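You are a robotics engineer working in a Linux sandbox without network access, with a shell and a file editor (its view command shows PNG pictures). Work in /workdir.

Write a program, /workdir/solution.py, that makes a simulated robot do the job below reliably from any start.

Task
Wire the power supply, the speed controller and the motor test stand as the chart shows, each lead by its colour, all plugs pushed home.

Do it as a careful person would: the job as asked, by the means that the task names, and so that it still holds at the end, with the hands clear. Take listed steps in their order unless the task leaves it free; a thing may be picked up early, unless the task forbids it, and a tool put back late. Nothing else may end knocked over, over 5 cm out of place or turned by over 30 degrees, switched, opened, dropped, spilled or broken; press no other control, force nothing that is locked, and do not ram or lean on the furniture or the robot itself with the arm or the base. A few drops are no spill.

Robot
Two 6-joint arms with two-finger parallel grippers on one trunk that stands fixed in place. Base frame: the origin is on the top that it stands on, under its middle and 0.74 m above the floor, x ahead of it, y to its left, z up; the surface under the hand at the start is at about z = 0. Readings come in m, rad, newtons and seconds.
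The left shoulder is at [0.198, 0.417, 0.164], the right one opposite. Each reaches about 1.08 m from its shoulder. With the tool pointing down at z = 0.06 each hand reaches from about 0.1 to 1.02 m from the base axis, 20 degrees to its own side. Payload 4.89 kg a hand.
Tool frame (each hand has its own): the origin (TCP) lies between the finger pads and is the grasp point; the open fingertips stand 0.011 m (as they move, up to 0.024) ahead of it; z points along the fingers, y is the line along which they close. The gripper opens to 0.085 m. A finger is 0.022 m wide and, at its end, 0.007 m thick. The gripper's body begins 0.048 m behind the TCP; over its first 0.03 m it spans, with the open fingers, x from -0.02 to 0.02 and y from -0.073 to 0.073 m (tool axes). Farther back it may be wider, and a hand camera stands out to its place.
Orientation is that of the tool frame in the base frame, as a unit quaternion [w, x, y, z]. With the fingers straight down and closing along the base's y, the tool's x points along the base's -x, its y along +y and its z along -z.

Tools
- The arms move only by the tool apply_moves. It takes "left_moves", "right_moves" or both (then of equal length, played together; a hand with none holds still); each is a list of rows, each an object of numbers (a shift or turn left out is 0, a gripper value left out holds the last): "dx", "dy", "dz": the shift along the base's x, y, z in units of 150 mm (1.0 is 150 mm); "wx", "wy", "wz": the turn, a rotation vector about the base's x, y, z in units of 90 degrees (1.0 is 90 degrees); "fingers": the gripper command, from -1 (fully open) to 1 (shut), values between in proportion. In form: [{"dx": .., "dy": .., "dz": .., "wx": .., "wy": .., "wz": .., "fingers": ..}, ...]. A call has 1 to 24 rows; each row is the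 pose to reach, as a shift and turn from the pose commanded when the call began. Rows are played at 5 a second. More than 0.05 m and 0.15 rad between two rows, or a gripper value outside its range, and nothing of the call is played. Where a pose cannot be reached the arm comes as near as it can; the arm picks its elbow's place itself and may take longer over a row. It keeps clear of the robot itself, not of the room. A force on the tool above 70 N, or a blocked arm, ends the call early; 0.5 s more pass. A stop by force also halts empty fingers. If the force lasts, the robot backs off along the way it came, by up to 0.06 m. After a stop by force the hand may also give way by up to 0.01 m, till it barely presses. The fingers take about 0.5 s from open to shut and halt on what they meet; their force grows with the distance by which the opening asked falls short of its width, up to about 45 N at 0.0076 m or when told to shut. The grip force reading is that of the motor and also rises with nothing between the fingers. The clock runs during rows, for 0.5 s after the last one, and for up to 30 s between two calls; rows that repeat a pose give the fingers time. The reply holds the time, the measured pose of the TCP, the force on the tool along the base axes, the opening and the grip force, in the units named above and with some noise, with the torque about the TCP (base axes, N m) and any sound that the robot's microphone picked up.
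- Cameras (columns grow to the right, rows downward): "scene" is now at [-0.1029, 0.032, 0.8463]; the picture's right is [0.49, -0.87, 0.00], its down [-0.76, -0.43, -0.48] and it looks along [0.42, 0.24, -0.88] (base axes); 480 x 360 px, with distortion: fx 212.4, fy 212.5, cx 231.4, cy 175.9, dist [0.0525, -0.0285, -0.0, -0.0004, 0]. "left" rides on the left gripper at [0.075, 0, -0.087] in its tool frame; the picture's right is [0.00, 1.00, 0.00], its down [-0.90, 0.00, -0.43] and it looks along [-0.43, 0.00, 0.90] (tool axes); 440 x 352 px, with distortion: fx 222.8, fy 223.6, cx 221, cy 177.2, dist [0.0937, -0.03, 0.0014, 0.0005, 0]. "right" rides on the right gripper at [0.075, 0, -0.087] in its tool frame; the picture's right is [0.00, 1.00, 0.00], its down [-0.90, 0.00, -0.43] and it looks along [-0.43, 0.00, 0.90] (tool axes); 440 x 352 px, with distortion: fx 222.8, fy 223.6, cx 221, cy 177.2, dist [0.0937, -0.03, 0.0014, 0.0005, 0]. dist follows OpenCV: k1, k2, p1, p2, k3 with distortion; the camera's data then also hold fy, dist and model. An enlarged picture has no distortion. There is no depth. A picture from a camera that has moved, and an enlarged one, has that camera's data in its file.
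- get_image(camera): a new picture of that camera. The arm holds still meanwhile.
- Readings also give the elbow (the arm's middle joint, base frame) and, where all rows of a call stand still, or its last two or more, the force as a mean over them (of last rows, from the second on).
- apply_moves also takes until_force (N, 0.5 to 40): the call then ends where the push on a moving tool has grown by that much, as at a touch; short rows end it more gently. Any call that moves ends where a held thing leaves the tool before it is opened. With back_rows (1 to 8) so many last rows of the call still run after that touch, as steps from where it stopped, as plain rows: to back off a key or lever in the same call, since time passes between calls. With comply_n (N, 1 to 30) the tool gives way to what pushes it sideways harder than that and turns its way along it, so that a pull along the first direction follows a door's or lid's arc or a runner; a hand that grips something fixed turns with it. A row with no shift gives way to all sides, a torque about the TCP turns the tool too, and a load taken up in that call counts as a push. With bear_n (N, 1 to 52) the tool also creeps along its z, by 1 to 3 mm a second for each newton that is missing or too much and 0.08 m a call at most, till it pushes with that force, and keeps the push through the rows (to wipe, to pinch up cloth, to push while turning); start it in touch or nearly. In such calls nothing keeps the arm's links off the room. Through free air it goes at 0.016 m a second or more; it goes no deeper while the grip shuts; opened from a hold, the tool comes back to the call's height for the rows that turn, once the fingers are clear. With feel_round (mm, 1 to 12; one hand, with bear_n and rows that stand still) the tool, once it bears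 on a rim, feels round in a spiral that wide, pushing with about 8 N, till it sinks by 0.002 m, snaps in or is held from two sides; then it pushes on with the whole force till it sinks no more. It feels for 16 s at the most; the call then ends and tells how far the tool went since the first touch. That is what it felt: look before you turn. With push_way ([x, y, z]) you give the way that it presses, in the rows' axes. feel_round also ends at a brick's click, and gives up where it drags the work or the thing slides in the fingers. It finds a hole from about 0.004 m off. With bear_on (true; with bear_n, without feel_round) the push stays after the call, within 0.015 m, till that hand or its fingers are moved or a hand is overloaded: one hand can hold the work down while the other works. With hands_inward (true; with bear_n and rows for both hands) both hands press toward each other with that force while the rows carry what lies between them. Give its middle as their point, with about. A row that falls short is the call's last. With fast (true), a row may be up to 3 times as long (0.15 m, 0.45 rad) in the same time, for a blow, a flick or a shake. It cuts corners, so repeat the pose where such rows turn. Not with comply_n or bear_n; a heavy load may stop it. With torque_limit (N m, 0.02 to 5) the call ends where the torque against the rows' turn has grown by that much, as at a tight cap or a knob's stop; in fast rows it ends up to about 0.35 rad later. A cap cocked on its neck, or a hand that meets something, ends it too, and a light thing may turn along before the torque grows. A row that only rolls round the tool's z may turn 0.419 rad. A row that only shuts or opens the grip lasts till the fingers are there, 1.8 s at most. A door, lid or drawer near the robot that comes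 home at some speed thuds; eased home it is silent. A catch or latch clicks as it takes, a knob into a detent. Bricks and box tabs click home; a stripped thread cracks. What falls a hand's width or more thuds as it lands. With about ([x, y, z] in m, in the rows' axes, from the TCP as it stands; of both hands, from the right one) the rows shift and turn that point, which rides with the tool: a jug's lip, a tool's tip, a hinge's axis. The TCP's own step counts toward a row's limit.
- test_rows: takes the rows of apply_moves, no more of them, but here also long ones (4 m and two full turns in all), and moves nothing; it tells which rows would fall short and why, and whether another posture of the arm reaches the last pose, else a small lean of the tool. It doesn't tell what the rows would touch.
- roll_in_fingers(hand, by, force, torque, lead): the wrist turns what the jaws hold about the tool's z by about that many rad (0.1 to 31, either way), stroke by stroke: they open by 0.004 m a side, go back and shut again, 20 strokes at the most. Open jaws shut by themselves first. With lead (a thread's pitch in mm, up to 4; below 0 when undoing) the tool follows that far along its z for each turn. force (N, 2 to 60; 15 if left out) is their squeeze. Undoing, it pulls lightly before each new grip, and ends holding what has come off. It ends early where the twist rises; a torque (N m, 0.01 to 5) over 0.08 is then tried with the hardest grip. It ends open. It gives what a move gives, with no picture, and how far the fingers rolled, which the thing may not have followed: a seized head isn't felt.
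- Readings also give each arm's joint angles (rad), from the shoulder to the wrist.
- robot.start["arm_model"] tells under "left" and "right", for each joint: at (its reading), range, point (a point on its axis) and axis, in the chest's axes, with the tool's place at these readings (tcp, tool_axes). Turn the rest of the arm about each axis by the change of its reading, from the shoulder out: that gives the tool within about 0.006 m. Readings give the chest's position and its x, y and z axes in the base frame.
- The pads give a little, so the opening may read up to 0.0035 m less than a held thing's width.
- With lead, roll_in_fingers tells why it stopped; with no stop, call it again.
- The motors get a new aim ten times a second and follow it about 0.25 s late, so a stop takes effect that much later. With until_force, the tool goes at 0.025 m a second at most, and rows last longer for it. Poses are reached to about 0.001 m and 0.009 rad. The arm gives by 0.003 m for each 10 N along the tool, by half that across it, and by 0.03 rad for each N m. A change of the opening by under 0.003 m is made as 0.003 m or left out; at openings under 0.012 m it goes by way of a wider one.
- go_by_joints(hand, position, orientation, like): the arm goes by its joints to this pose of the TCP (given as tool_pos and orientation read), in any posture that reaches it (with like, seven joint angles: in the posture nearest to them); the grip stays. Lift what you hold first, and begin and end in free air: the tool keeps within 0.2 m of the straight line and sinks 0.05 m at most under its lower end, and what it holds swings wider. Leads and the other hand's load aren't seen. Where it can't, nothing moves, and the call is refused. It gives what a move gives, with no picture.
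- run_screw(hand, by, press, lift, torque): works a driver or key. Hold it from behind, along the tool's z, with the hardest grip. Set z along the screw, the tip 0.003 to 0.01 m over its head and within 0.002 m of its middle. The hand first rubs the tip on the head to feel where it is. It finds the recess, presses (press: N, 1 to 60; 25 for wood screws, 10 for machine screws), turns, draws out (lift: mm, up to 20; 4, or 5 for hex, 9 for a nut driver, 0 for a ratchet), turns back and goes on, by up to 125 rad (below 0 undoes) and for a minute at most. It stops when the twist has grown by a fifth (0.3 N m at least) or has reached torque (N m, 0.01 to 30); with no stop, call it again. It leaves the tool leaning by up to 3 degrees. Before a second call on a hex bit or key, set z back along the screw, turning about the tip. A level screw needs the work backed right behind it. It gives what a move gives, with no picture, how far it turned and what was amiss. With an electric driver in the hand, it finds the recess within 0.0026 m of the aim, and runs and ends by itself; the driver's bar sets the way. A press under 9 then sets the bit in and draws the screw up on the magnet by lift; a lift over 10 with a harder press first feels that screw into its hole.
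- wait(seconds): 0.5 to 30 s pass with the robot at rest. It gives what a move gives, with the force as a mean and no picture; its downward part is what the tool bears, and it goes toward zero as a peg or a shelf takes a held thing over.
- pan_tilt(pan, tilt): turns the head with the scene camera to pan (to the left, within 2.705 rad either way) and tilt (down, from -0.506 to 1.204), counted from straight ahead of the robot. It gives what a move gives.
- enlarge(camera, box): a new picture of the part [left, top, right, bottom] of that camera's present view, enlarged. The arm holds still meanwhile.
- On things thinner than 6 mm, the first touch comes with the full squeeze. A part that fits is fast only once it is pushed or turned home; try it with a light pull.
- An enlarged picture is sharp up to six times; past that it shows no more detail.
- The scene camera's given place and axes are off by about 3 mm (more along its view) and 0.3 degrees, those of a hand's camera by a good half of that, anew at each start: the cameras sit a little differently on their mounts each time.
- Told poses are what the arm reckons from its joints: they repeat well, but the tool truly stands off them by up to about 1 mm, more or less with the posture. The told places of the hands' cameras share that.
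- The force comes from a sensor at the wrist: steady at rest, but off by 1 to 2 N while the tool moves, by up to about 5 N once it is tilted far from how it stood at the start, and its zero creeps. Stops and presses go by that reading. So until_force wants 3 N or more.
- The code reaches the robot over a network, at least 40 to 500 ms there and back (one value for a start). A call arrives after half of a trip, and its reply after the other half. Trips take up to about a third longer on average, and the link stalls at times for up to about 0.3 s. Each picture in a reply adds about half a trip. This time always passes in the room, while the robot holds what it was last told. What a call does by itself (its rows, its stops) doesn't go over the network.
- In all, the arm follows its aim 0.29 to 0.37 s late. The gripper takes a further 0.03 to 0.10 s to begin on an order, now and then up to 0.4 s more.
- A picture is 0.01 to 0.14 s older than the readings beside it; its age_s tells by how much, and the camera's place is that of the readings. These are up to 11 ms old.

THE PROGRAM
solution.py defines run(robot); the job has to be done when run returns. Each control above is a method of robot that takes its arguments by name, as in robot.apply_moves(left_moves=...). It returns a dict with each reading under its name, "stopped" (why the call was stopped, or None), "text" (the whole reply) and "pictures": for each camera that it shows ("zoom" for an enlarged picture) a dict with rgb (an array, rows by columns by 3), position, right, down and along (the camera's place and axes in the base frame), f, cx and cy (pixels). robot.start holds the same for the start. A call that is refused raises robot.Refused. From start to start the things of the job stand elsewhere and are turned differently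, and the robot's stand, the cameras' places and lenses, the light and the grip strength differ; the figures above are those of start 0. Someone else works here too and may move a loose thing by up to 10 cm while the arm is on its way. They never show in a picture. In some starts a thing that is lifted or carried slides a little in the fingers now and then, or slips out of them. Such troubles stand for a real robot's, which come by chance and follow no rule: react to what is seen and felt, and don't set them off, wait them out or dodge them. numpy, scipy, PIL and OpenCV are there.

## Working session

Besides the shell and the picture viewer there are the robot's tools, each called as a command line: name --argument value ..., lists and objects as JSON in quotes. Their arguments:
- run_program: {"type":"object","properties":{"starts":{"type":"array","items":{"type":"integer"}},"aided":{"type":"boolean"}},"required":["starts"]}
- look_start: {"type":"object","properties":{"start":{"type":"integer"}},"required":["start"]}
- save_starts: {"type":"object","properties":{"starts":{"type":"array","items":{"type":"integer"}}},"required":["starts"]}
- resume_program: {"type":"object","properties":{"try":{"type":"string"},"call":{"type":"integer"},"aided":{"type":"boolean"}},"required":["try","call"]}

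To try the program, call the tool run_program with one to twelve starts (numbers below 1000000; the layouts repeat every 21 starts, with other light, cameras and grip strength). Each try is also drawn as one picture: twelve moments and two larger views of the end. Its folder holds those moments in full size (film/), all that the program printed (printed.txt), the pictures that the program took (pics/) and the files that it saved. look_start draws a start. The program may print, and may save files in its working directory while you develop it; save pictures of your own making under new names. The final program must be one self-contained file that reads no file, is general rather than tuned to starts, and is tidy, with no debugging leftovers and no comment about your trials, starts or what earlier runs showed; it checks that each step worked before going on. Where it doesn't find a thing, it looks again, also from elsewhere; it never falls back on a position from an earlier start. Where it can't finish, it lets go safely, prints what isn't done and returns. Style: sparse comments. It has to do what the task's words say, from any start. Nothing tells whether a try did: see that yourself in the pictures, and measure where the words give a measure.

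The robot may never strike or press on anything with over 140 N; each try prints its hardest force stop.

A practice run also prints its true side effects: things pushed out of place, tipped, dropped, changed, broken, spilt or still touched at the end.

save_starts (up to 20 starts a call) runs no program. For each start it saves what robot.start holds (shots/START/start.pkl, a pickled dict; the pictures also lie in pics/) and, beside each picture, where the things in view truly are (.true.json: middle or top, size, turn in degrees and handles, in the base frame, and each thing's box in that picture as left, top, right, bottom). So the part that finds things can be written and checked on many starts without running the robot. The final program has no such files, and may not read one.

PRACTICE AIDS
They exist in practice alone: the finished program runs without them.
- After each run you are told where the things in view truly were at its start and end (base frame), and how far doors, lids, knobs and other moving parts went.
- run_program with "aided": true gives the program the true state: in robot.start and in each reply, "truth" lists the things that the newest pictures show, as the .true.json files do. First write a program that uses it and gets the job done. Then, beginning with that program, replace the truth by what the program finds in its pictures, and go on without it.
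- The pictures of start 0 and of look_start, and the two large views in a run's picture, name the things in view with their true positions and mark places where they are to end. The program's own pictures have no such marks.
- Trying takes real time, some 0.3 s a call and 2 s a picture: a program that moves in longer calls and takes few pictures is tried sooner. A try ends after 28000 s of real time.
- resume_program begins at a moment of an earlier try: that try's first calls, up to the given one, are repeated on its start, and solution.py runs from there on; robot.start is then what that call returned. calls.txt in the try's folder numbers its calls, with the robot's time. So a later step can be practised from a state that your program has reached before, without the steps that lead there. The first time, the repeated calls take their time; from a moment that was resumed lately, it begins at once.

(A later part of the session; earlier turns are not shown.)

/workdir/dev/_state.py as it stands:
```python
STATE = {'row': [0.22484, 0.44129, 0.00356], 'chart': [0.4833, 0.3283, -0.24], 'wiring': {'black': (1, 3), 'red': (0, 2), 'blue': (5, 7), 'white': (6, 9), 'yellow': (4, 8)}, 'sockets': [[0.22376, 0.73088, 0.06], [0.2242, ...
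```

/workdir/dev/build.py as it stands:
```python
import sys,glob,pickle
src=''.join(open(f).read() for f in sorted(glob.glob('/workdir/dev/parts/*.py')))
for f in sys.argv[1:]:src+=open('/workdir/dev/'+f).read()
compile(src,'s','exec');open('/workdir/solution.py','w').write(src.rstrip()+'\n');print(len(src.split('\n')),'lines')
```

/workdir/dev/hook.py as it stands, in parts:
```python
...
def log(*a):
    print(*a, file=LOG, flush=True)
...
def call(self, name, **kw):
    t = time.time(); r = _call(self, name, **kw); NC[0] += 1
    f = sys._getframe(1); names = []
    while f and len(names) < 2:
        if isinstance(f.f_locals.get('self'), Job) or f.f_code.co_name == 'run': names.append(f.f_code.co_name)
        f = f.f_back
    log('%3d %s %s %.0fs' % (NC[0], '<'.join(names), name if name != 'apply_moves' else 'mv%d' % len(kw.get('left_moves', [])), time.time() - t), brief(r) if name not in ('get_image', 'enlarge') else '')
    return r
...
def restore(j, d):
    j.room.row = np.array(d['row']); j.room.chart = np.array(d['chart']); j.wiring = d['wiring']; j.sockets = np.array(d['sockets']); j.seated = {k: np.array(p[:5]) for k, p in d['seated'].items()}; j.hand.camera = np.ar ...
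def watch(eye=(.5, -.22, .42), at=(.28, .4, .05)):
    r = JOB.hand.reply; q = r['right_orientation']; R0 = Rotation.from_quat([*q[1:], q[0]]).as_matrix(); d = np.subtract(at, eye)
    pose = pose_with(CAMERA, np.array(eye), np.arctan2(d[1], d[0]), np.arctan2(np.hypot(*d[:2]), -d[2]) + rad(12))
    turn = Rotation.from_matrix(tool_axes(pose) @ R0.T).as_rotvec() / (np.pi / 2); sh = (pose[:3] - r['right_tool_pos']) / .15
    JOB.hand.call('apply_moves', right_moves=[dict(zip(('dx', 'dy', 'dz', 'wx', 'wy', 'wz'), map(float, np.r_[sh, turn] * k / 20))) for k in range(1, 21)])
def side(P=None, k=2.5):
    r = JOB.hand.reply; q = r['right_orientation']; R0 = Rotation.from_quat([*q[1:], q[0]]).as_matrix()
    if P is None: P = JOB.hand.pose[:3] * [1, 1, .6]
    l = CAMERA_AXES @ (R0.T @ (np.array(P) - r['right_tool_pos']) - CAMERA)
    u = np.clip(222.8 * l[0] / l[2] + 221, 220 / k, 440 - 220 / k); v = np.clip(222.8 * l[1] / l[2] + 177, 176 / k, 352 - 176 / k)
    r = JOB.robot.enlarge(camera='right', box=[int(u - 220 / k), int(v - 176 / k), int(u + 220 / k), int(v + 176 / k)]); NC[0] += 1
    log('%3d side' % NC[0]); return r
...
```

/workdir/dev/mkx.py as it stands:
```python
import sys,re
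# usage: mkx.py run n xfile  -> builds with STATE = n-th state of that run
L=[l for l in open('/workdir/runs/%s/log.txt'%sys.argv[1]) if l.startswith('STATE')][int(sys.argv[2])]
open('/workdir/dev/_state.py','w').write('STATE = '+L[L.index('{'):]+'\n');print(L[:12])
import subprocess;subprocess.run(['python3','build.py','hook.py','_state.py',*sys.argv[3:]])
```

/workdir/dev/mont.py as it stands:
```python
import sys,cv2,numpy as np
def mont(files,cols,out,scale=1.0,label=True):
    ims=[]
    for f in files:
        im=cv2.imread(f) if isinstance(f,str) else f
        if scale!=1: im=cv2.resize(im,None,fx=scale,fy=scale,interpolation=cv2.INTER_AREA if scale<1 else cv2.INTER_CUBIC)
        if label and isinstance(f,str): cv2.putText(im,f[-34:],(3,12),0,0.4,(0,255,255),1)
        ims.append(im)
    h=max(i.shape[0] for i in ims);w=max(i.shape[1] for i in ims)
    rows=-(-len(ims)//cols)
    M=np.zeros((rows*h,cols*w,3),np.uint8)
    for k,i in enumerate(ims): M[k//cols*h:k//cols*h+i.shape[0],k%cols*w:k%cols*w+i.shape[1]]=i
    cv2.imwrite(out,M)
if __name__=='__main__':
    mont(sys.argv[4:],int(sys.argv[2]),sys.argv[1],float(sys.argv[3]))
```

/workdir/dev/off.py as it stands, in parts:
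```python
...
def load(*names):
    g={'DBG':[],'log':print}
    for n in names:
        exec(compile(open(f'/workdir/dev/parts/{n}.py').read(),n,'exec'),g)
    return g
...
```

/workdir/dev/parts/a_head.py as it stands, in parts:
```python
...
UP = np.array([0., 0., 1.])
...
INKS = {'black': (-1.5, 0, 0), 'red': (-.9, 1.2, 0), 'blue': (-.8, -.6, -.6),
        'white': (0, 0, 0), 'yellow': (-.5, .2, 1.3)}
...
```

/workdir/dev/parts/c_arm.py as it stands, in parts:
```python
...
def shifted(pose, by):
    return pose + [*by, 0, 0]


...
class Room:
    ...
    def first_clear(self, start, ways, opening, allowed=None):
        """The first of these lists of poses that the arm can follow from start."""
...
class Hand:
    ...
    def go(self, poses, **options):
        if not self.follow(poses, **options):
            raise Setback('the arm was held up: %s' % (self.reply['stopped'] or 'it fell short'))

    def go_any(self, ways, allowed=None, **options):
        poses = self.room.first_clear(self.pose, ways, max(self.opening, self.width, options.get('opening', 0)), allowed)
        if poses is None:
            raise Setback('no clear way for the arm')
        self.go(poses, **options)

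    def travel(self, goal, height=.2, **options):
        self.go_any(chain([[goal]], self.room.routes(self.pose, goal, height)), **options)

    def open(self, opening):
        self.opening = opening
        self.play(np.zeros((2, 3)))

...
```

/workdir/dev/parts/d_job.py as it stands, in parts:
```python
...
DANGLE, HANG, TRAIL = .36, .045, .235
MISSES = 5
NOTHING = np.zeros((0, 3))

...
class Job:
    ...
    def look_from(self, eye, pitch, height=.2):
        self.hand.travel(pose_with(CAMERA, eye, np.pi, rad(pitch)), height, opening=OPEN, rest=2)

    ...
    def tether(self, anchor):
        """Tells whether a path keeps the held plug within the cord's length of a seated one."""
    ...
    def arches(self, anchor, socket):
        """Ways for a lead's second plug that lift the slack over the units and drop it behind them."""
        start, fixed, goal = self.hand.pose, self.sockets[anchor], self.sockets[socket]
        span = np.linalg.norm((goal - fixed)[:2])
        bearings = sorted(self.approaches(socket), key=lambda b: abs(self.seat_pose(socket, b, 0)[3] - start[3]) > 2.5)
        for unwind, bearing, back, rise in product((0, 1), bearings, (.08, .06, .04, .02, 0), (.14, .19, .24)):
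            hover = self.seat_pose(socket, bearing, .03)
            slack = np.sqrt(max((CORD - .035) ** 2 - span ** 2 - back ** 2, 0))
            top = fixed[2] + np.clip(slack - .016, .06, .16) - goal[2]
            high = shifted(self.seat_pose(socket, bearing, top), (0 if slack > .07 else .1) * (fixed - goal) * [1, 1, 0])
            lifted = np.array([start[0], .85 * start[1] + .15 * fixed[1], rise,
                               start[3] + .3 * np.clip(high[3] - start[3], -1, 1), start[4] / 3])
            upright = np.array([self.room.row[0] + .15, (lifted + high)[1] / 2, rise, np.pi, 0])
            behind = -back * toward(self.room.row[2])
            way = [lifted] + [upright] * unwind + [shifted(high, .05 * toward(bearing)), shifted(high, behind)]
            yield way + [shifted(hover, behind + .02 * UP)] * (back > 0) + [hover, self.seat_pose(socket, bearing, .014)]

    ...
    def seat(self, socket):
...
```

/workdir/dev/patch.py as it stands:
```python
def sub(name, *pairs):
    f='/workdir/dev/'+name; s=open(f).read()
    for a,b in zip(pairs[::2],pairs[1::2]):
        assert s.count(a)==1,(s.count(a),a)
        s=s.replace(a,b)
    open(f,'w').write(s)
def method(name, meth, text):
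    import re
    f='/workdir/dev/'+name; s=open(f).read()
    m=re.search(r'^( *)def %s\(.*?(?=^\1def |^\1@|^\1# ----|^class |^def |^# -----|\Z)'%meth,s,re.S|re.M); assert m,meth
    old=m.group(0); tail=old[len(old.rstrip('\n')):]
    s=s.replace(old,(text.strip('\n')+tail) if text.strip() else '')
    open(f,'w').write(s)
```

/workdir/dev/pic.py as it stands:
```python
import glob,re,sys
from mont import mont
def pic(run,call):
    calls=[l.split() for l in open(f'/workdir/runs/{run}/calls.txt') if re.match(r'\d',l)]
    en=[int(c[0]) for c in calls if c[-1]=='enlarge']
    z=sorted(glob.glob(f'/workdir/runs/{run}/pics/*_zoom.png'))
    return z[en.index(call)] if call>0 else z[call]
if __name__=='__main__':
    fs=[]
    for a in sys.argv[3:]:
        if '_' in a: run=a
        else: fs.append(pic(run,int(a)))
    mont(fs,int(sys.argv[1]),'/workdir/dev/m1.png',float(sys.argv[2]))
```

```bash
cd /workdir/dev; python3 - <<'E'
from patch import *
sub('parts/d_job.py',"(.08, .06, .04, .02, 0), (.14","BACKS, (.14","MISSES = 5","MISSES = 5\nBACKS = (.08, .06, .04, .02, 0)")
E
cat >> hook.py <<'E'
def leads(j):
    j.look_from(j.sockets[1:3].mean(0) + [.1, 0, .33], 25, .3)
    r = j.hand.call('get_image', camera='left'); T = r.get('truth') or []
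    if isinstance(T, dict): T = T.get('things', T.get('left', []))
    for t in T:
        if 'lead' in str(t.get('name')): log('LEAD', t)
E
cat > x8.py <<'E'
BACKS=(.04,)
def run(robot):
    j=Job(robot);h=j.hand;restore(j,STATE);j.cords={c:NOTHING for c in INKS}
    anchor=j.anchor(j.colour);socket=sum(j.wiring[j.colour])-anchor
    h.go_any(j.arches(anchor, socket), j.tether(anchor), step=.025, rest=2)
    j.seat(socket);leads(j)
E
python3 mkx.py 022_start13 2 x8.py
```

```text
1286 lines
STATE2 53 {'
```

resume_program --try "022_start13" --call 53 --aided true

```text
start 13: the program ran to its end; ended at 146 s after 18 calls; force stops 0; side effects: red lead is still touched; picture: runs/023_start13/film.png
truly, at the start (base frame, m): red test lead middle [0.413, 0.055, 0.003]; red banana plug middle [0.426, 0.228, 0.006], turned -3.0 degrees; red banana plug middle [0.4, -0.119, 0.006], turned -1.0 degrees; black test lead middle [0.324, 0.427, 0.003]; black banana plug middle [0.322, 0.601, 0.006], turned 2.0 degrees; black banana plug middle [0.326, 0.253, 0.006], turned 3.0 degrees; yellow test lead middle [0.3, 0.1, 0.003]; yellow banana plug middle [0.294, 0.274, 0.006], turned 3.0 degrees; blue test lead middle [0.396, 0.209, 0.003]; blue banana plug middle [0.409, 0.383, 0.006], turned -1.0 degrees; blue banana plug middle [0.365, 0.037, 0.006], turned -13.0 degrees; white test lead middle [0.387, 0.404, 0.003]; white banana plug middle [0.384, 0.579, 0.006], turned 4.0 degrees; white banana plug middle [0.389, 0.23, 0.006], turned 5.0 degrees; wiring chart middle [0.551, 0.244, 0.133], turned -92.0 degrees
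truly, at the end (base frame, m): red test lead middle [0.185, 0.44, 0.092]; red banana plug middle [0.225, 0.34, 0.046], turned 89.0 degrees; red banana plug middle [0.225, 0.53, 0.07], turned 0.0 degrees; black test lead middle [0.324, 0.427, 0.003]; black banana plug middle [0.322, 0.601, 0.006], turned 2.0 degrees; black banana plug middle [0.326, 0.253, 0.006], turned 3.0 degrees; yellow test lead middle [0.3, 0.1, 0.003]; yellow banana plug middle [0.294, 0.274, 0.006], turned 3.0 degrees; yellow banana plug middle [0.306, -0.074, 0.006], turned 178.0 degrees; blue test lead middle [0.396, 0.209, 0.003]; blue banana plug middle [0.409, 0.383, 0.006], turned -1.0 degrees; blue banana plug middle [0.365, 0.037, 0.006], turned -13.0 degrees; white test lead middle [0.387, 0.404, 0.003]; white banana plug middle [0.384, 0.579, 0.006], turned 4.0 degrees; white banana plug middle [0.389, 0.23, 0.006], turned 5.0 degrees; wiring chart middle [0.551, 0.244, 0.133], turned -92.0 degrees
```

```bash
cd /workdir; grep "LEAD" runs/023_start13/log.txt | cut -c1-400; ls runs/023_start13/pics | tail -4; cd dev; python3 mont.py m1.png 1 2 $(ls ../runs/023_start13/pics/*_left.png | tail -1)
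```

```text
LEAD {'name': 'red test lead', 'centre': [0.185, 0.44, 0.092], 'corners': [[0.18, 0.513, 0.116], [0.174, 0.381, 0.072], [0.227, 0.34, 0.079], [0.225, 0.532, 0.103]], 'top_z': 0.119}
LEAD {'name': 'black test lead', 'centre': [0.324, 0.427, 0.003], 'corners': [[0.326, 0.277, 0.006], [0.326, 0.277, 0.006], [0.322, 0.577, 0.006], [0.322, 0.577, 0.006]], 'top_z': 0.006}
LEAD {'name': 'yellow test lead', 'centre': [0.3, 0.1, 0.003], 'corners': [[0.295, 0.25, 0.006], [0.305, -0.05, 0.006], [0.305, -0.05, 0.006], [0.295, 0.25, 0.006]], 'top_z': 0.006}
LEAD {'name': 'blue test lead', 'centre': [0.396, 0.209, 0.003], 'corners': [[0.372, 0.06, 0.006], [0.372, 0.06, 0.006], [0.408, 0.359, 0.006], [0.408, 0.359, 0.006]], 'top_z': 0.006}
LEAD {'name': 'white test lead', 'centre': [0.387, 0.404, 0.003], 'corners': [[0.384, 0.555, 0.006], [0.389, 0.254, 0.006], [0.389, 0.254, 0.006], [0.384, 0.555, 0.006]], 'top_z': 0.006}
073_zoom.json
073_zoom.png
092_left.json
092_left.png
```

View /workdir/dev/m1.png

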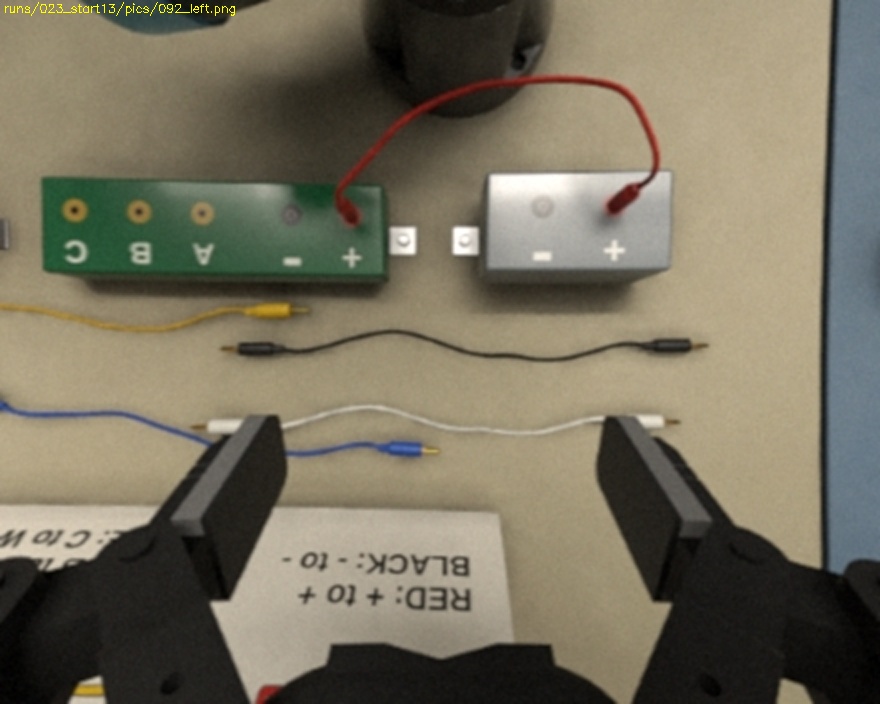

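```bash
cd /workdir; python3 - <<'E'
import json,numpy as np,cv2
d=json.load(open('runs/023_start13/pics/092_left.json'));print(d)
K=np.array([[d['f'],0,d['cx']],[0,d.get('fy',d['f']),d['cy']],[0,0,1]])
for px in [(280,39),(240,45),(210,56),(305,42)]:
    u=cv2.undistortPoints(np.array([[px]],float),K,np.array(d['dist']))[0,0]
    r=u[0]*np.array(d['right'])+u[1]*np.array(d['down'])+np.array(d['along'])
    print(px,[ (np.array(d['position'])+r*(z-d['position'][2])/r[2]).round(3).tolist() for z in (.07,.09,.11)])
E
cd dev; sed -i 's/^BACKS=.*/BACKS=(0,)/' x8.py; python3 mkx.py 022_start13 2 x8.py
```

```text
{'position': [0.3234, 0.4099, 0.3781], 'right': [0.0009, 1.0, -0.0038], 'down': [1.0, -0.0009, 0.0071], 'along': [0.0071, -0.0038, -1.0], 'f': 222.8, 'cx': 221.0, 'cy': 177.2, 'fy': 223.6, 'dist': [0.0937, -0.03, 0.0014, 0.0005, 0], 'model': 'radial', 'age_s': 0.092}
(280, 39) [[0.142, 0.487, 0.07], [0.154, 0.482, 0.09], [0.166, 0.477, 0.11]]
(240, 45) [[0.149, 0.434, 0.07], [0.16, 0.433, 0.09], [0.171, 0.431, 0.11]]
(210, 56) [[0.163, 0.394, 0.07], [0.173, 0.395, 0.09], [0.184, 0.396, 0.11]]
(305, 42) [[0.147, 0.52, 0.07], [0.158, 0.513, 0.09], [0.17, 0.506, 0.11]]
1286 lines
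STATE2 53 {'
```

resume_program --try "022_start13" --call 53 --aided true

```text
start 13: the program ran to its end; ended at 147 s after 19 calls; force stops 0; side effects: none; picture: runs/024_start13/film.png
truly, at the start (base frame, m): red test lead middle [0.413, 0.055, 0.003]; red banana plug middle [0.426, 0.228, 0.006], turned -3.0 degrees; red banana plug middle [0.4, -0.119, 0.006], turned -1.0 degrees; black test lead middle [0.324, 0.427, 0.003]; black banana plug middle [0.322, 0.601, 0.006], turned 2.0 degrees; black banana plug middle [0.326, 0.253, 0.006], turned 3.0 degrees; yellow test lead middle [0.3, 0.1, 0.003]; yellow banana plug middle [0.294, 0.274, 0.006], turned 3.0 degrees; blue test lead middle [0.396, 0.209, 0.003]; blue banana plug middle [0.409, 0.383, 0.006], turned -1.0 degrees; blue banana plug middle [0.365, 0.037, 0.006], turned -13.0 degrees; white test lead middle [0.387, 0.404, 0.003]; white banana plug middle [0.384, 0.579, 0.006], turned 4.0 degrees; white banana plug middle [0.389, 0.23, 0.006], turned 5.0 degrees; wiring chart middle [0.551, 0.244, 0.133], turned -92.0 degrees
truly, at the end (base frame, m): red test lead middle [0.185, 0.44, 0.093]; red banana plug middle [0.225, 0.34, 0.046], turned 89.0 degrees; red banana plug middle [0.225, 0.53, 0.07], turned 0.0 degrees; black test lead middle [0.324, 0.427, 0.003]; black banana plug middle [0.322, 0.601, 0.006], turned 2.0 degrees; black banana plug middle [0.326, 0.253, 0.006], turned 3.0 degrees; yellow test lead middle [0.3, 0.1, 0.003]; yellow banana plug middle [0.294, 0.274, 0.006], turned 3.0 degrees; yellow banana plug middle [0.306, -0.074, 0.006], turned 178.0 degrees; blue test lead middle [0.396, 0.209, 0.003]; blue banana plug middle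 [0.409, 0.383, 0.006], turned -1.0 degrees; blue banana plug middle [0.365, 0.037, 0.006], turned -13.0 degrees; white test lead middle [0.387, 0.404, 0.003]; white banana plug middle [0.384, 0.579, 0.006], turned 4.0 degrees; white banana plug middle [0.389, 0.23, 0.006], turned 5.0 degrees; wiring chart middle [0.551, 0.244, 0.133], turned -92.0 degrees
```

```bash
cd /workdir; tail -3 runs/023_start13/calls.txt; head -3 runs/023_start13/calls.txt; tail -22 runs/023_start13/log.txt | grep -v LEAD | cut -c1-170; cd dev; python3 mont.py m1.png 2 1.5 ../runs/023_start13/film/11* ../runs/024_start13/film/11* $(ls ../runs/024_start13/pics/*_left.png | tail -1) $(ls ../runs/023_start13/pics/*_left.png | tail -1); grep "red test" ../runs/024_start13/log.txt
```

```text
69 142.4 s apply_moves
70 145.7 s apply_moves
71 145.8 s get_image
1 1.9 s apply_moves
2 6.3 s apply_moves
3 8.8 s apply_moves
  5 enter<seat mv5 8s t120.7 p[0.2379 0.3368 0.0785] 350/-34 j6 2.92 F[-0.1  1.9  1.6] T[ 0.26  0.01 -0.01] w0.0116 g25  
      tip [ 0.3  0.6 -4.4] depth 0.0
  6 push<seat mv5 10s t122.4 p[0.2379 0.3368 0.0711] 350/-34 j6 2.93 F[-1.2  3.8 13.6] T[ 0.26  0.24 -0.01] w0.0116 g25  
  7 push<seat mv5 11s t124.2 p[0.2378 0.337  0.0664] 350/-34 j6 2.92 F[-2.4  3.6 18.5] T[0.26 0.34 0.  ] w0.0116 g24  heard: snap
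  8 push<seat mv5 9s t125.9 p[0.2379 0.3369 0.065 ] 350/-35 j6 2.93 F[-3.4  3.6 27.1] T[0.27 0.52 0.01] w0.0116 g25  
      tip [ -0.3   0.8 -17.7] False
  9 shove<seat mv2 7s t127.7 p[0.2379 0.3369 0.0649] 350/-35 j6 2.93 F[-0.1 -0.2 -0.7] T[0.1  0.12 0.06] w0.0180 g0  
 10 shove<seat mv3 4s t129.0 p[0.2374 0.3364 0.0735] 350/-34 j6 2.92 F[-0.6  0.2 -1.1] T[0.08 0.08 0.05] w0.0180 g0  
 11 shove<seat mv6 8s t131.0 p[0.2321 0.3382 0.0883] 350/-20 j6 2.83 F[-0.1 -0.2 -0.8] T[0.06 0.08 0.02] w0.0180 g0  
 12 shove<seat mv5 14s t133.1 p[0.232  0.3383 0.0883] 350/-20 j6 2.83 F[-0.2  0.3 -0.8] T[0.06 0.05 0.02] w0.0072 g39  
 13 push<shove mv5 14s t134.9 p[0.2326 0.3383 0.0882] 350/-21 j6 2.83 F[-7.6 -0.7 26.2] T[0.1  0.44 0.02] w0.0072 g39  
      shoved 2.6 True
 14 seat<run mv2 14s t137.1 p[0.2326 0.3383 0.0882] 350/-21 j6 2.83 F[ 0.  -0.3 -1.1] T[0.09 0.11 0.02] w0.0240 g0  
 15 seat<run mv5 11s t138.8 p[0.2816 0.3298 0.1295] 350/-20 j6 2.89 F[-0.1  0.1 -1.3] T[0.03 0.09 0.05] w0.0240 g0  
 16 look_from<run mv14 21s t142.4 p[0.32   0.3711 0.2018] 261/3 j6 1.02 F[ 0.1 -0.6 -0.7] T[0.08 0.03 0.  ] w0.0852 g0  
 17 look_from<run mv13 20s t145.7 p[0.3554 0.4092 0.2667] 180/25 j6 -0.29 F[-0.5 -0.4 -1.2] T[0.1  0.03 0.01] w0.0852 g0  
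 18 run get_image 2s 
LEAD {'name': 'red test lead', 'centre': [0.185, 0.44, 0.093], 'corners': [[0.18, 0.512, 0.116], [0.174, 0.38, 0.074], [0.228, 0.34, 0.079], [0.225, 0.532, 0.103]], 'top_z': 0.119}
```

View /workdir/dev/m1.png

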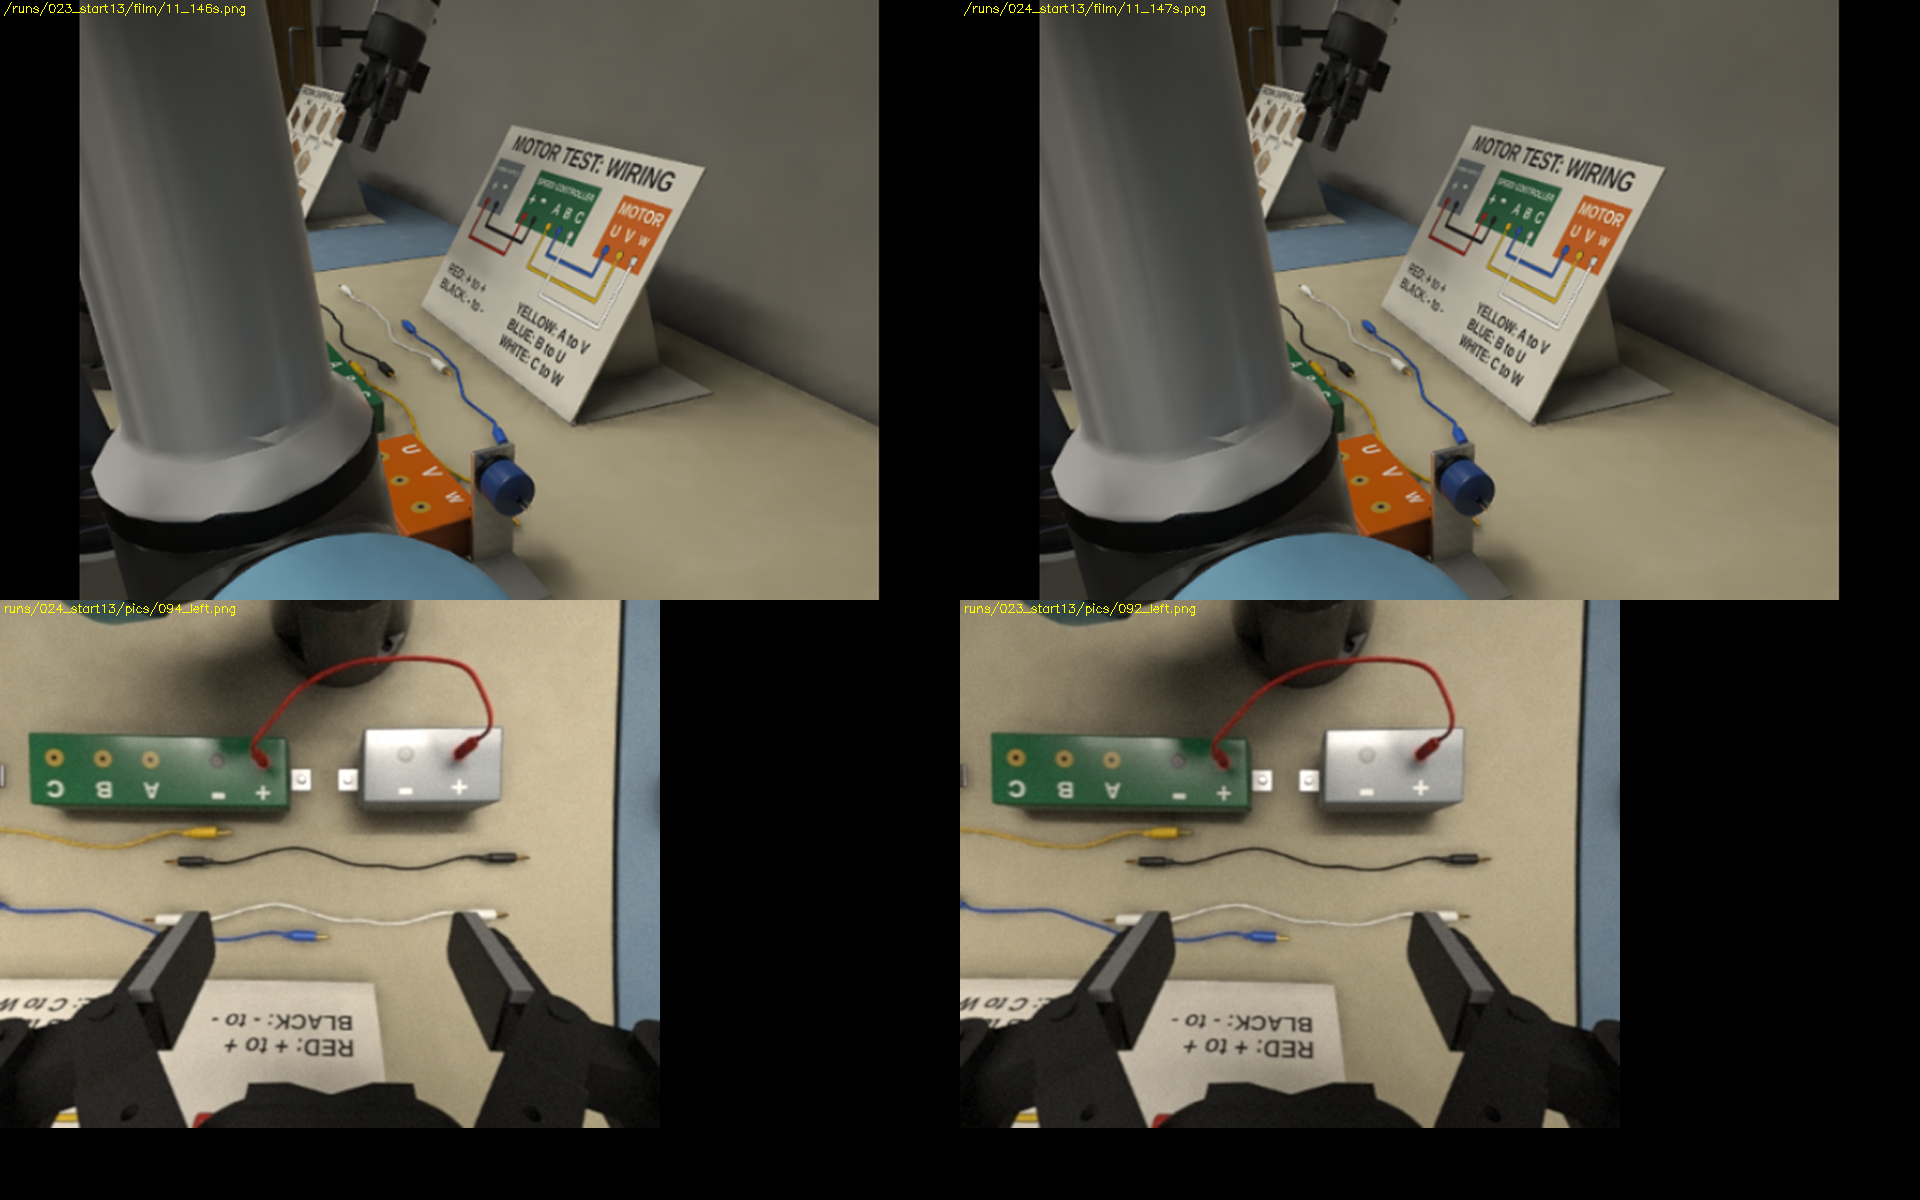

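```bash
cd /workdir/dev; cat > x9.py <<'E'
def run(robot):
    j=Job(robot);h=j.hand;restore(j,STATE);j.cords={c:NOTHING for c in INKS}
    h.travel(np.array([.4,.4,.45,np.pi,0]));h.travel(np.array([.2,.85,.45,np.pi,0]));robot.wait(seconds=5)
E
python3 mkx.py 022_start13 3 x9.py
```

```text
1283 lines
STATE3 68 {'
```

resume_program --try "023_start13" --call 71 --aided true

```text
start 13: the program ran to its end; ended at 157 s after 3 calls; force stops 0; side effects: red lead is still touched; picture: runs/025_start13/film.png
truly, at the start (base frame, m): red test lead middle [0.413, 0.055, 0.003]; red banana plug middle [0.426, 0.228, 0.006], turned -3.0 degrees; red banana plug middle [0.4, -0.119, 0.006], turned -1.0 degrees; black test lead middle [0.324, 0.427, 0.003]; black banana plug middle [0.322, 0.601, 0.006], turned 2.0 degrees; black banana plug middle [0.326, 0.253, 0.006], turned 3.0 degrees; yellow test lead middle [0.3, 0.1, 0.003]; yellow banana plug middle [0.294, 0.274, 0.006], turned 3.0 degrees; blue test lead middle [0.396, 0.209, 0.003]; blue banana plug middle [0.409, 0.383, 0.006], turned -1.0 degrees; blue banana plug middle [0.365, 0.037, 0.006], turned -13.0 degrees; white test lead middle [0.387, 0.404, 0.003]; white banana plug middle [0.384, 0.579, 0.006], turned 4.0 degrees; white banana plug middle [0.389, 0.23, 0.006], turned 5.0 degrees; wiring chart middle [0.551, 0.244, 0.133], turned -92.0 degrees
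truly, at the end (base frame, m): red test lead middle [0.185, 0.44, 0.092]; red banana plug middle [0.225, 0.34, 0.046], turned 89.0 degrees; red banana plug middle [0.225, 0.53, 0.07], turned 0.0 degrees; black test lead middle [0.324, 0.427, 0.003]; black banana plug middle [0.322, 0.601, 0.006], turned 2.0 degrees; black banana plug middle [0.326, 0.253, 0.006], turned 3.0 degrees; yellow test lead middle [0.3, 0.1, 0.003]; yellow banana plug middle [0.294, 0.274, 0.006], turned 3.0 degrees; yellow banana plug middle [0.306, -0.074, 0.006], turned 178.0 degrees; blue test lead middle [0.396, 0.209, 0.003]; blue banana plug middle [0.409, 0.383, 0.006], turned -1.0 degrees; blue banana plug middle [0.365, 0.037, 0.006], turned -13.0 degrees; white test lead middle [0.387, 0.404, 0.003]; white banana plug middle [0.384, 0.579, 0.006], turned 4.0 degrees; white banana plug middle [0.389, 0.23, 0.006], turned 5.0 degrees; retract box middle [0.255, 0.805, 0.016], turned -90.0 degrees
```

```bash
cd /workdir/dev; python3 - <<'E'
from patch import *
sub('parts/d_job.py',"[shifted(hover, behind + .02 * UP)] * (back > 0)","[shifted(hover, behind + .02 * UP)] * (back != 0)")
E
sed -i 's/^BACKS=.*/BACKS=(-.08,)/' x8.py; python3 mkx.py 022_start13 2 x8.py
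```

```text
1286 lines
STATE2 53 {'
```

resume_program --try "022_start13" --call 53 --aided true

```text
start 13: the program ran to its end; ended at 146 s after 18 calls; force stops 0; side effects: none; picture: runs/026_start13/film.png
truly, at the start (base frame, m): red test lead middle [0.413, 0.055, 0.003]; red banana plug middle [0.426, 0.228, 0.006], turned -3.0 degrees; red banana plug middle [0.4, -0.119, 0.006], turned -1.0 degrees; black test lead middle [0.324, 0.427, 0.003]; black banana plug middle [0.322, 0.601, 0.006], turned 2.0 degrees; black banana plug middle [0.326, 0.253, 0.006], turned 3.0 degrees; yellow test lead middle [0.3, 0.1, 0.003]; yellow banana plug middle [0.294, 0.274, 0.006], turned 3.0 degrees; blue test lead middle [0.396, 0.209, 0.003]; blue banana plug middle [0.409, 0.383, 0.006], turned -1.0 degrees; blue banana plug middle [0.365, 0.037, 0.006], turned -13.0 degrees; white test lead middle [0.387, 0.404, 0.003]; white banana plug middle [0.384, 0.579, 0.006], turned 4.0 degrees; white banana plug middle [0.389, 0.23, 0.006], turned 5.0 degrees; wiring chart middle [0.551, 0.244, 0.133], turned -92.0 degrees
truly, at the end (base frame, m): red test lead middle [0.185, 0.439, 0.094]; red banana plug middle [0.225, 0.34, 0.046], turned 89.0 degrees; red banana plug middle [0.225, 0.53, 0.07], turned 0.0 degrees; black test lead middle [0.324, 0.427, 0.003]; black banana plug middle [0.322, 0.601, 0.006], turned 2.0 degrees; black banana plug middle [0.326, 0.253, 0.006], turned 3.0 degrees; yellow test lead middle [0.3, 0.1, 0.003]; yellow banana plug middle [0.294, 0.274, 0.006], turned 3.0 degrees; yellow banana plug middle [0.306, -0.074, 0.006], turned 178.0 degrees; blue test lead middle [0.396, 0.209, 0.003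]; blue banana plug middle [0.409, 0.383, 0.006], turned -1.0 degrees; blue banana plug middle [0.365, 0.037, 0.006], turned -13.0 degrees; white test lead middle [0.387, 0.404, 0.003]; white banana plug middle [0.384, 0.579, 0.006], turned 4.0 degrees; white banana plug middle [0.389, 0.23, 0.006], turned 5.0 degrees; wiring chart middle [0.551, 0.244, 0.133], turned -92.0 degrees
```

```bash
cd /workdir/dev; python3 pic.py 6 0.75 022_start0 -3 -2 -1 022_start19 -3 -2 -1 022_start1 -3 -2 -1 022_start6 -3 -2 -1 022_start9 -3 -2 -1 020_start7 -3 -2 -1 020_start10 -3 -2 -1 020_start12 -3 -2 -1 2>&1 | tail -1; for r in 022_start0 022_start19 022_start1 022_start6 022_start9 020_start7 020_start10 020_start12; do grep -m1 -o "'row': [^]]*" ../runs/$r/log.txt; done
```

```text
'row': [0.22593, 0.43928, 3e-05
'row': [0.2247, 0.38961, 0.00051
'row': [0.22432, 0.34009, -0.00087
'row': [0.22523, 0.43811, -0.00018
'row': [0.22455, 0.3396, 0.00046
'row': [0.22486, 0.23909, -0.00059
'row': [0.22411, 0.28936, 0.00038
'row': [0.22421, 0.1397, -0.00208
```

View /workdir/dev/m1.png

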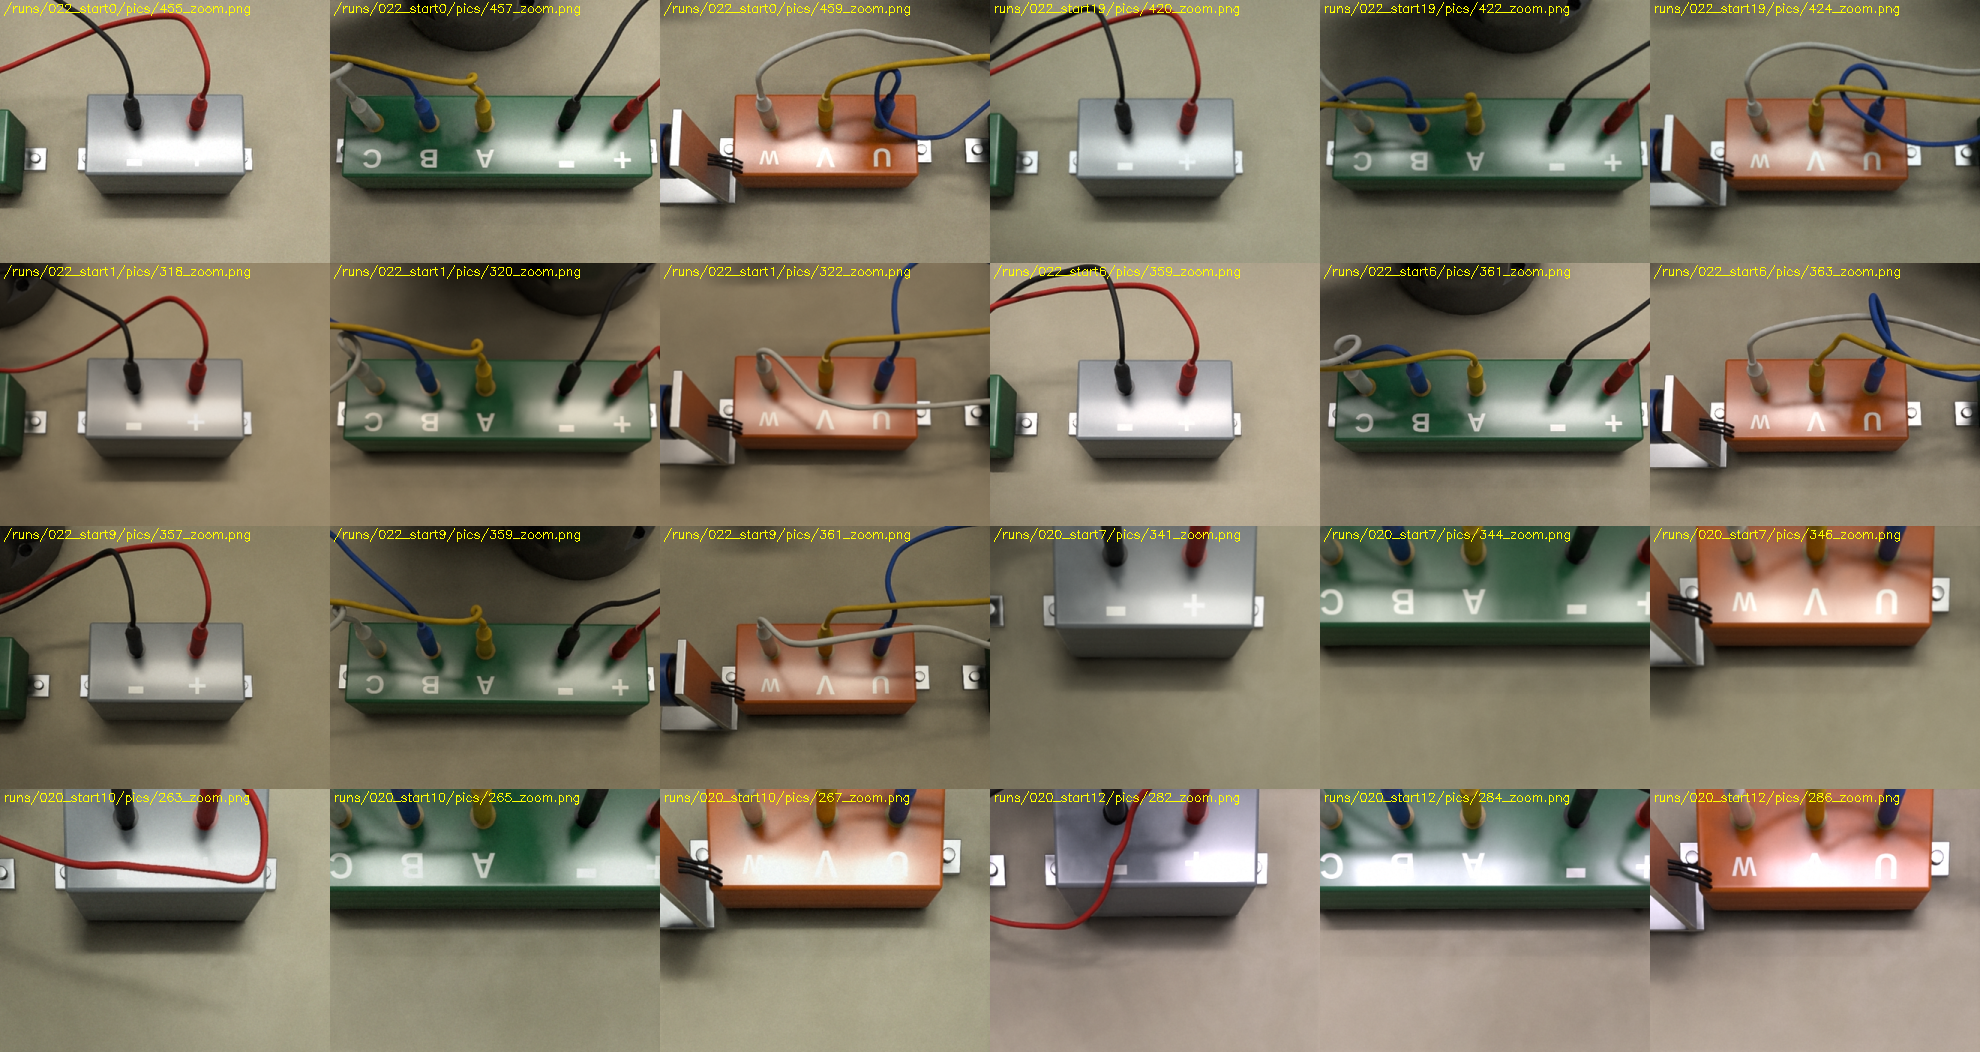

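```bash
cd /workdir/dev; cat > x8.py <<'E'
BACKS=(-.08,)
def run(robot):
    j=Job(robot);h=j.hand;restore(j,STATE);j.cords={c:NOTHING for c in INKS}
    watch((.27,-.05,.2),(.24,.45,.1))
    anchor=j.anchor(j.colour);socket=sum(j.wiring[j.colour])-anchor
    way=j.room.first_clear(h.pose,j.arches(anchor, socket),.012,j.tether(anchor))
    for p in way:
        h.go([p],step=.025,rest=3);side((.25,.4,.13),2.5)
    j.seat(socket);side((.25,.4,.13),2.5);leads(j)
E
python3 mkx.py 022_start13 2 x8.py
```

```text
1289 lines
STATE2 53 {'
```

resume_program --try "022_start13" --call 53 --aided true

```text
start 13: the program ran to its end; ended at 159 s after 30 calls; force stops 0; side effects: none; picture: runs/027_start13/film.png
truly, at the start (base frame, m): red test lead middle [0.413, 0.055, 0.003]; red banana plug middle [0.426, 0.228, 0.006], turned -3.0 degrees; red banana plug middle [0.4, -0.119, 0.006], turned -1.0 degrees; black test lead middle [0.324, 0.427, 0.003]; black banana plug middle [0.322, 0.601, 0.006], turned 2.0 degrees; black banana plug middle [0.326, 0.253, 0.006], turned 3.0 degrees; yellow test lead middle [0.3, 0.1, 0.003]; yellow banana plug middle [0.294, 0.274, 0.006], turned 3.0 degrees; blue test lead middle [0.396, 0.209, 0.003]; blue banana plug middle [0.409, 0.383, 0.006], turned -1.0 degrees; blue banana plug middle [0.365, 0.037, 0.006], turned -13.0 degrees; white test lead middle [0.387, 0.404, 0.003]; white banana plug middle [0.384, 0.579, 0.006], turned 4.0 degrees; white banana plug middle [0.389, 0.23, 0.006], turned 5.0 degrees; wiring chart middle [0.551, 0.244, 0.133], turned -92.0 degrees
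truly, at the end (base frame, m): red test lead middle [0.186, 0.439, 0.094]; red banana plug middle [0.225, 0.34, 0.046], turned 89.0 degrees; red banana plug middle [0.225, 0.53, 0.07], turned 0.0 degrees; black test lead middle [0.324, 0.427, 0.003]; black banana plug middle [0.322, 0.601, 0.006], turned 2.0 degrees; black banana plug middle [0.326, 0.253, 0.006], turned 3.0 degrees; yellow test lead middle [0.3, 0.1, 0.003]; yellow banana plug middle [0.294, 0.274, 0.006], turned 3.0 degrees; blue test lead middle [0.396, 0.209, 0.003]; blue banana plug middle [0.409, 0.383, 0.006], turned -1.0 degrees; blue banana plug middle [0.365, 0.037, 0.006], turned -13.0 degrees; white test lead middle [0.387, 0.404, 0.003]; white banana plug middle [0.384, 0.579, 0.006], turned 4.0 degrees; white banana plug middle [0.389, 0.23, 0.006], turned 5.0 degrees; wiring chart middle [0.551, 0.244, 0.133], turned -92.0 degrees
```

```bash
cd /workdir/dev; python3 mont.py m1.png 4 1.1 $(ls ../runs/027_start13/pics/*_zoom.png | tail -8)
```

```text
(no output)
```

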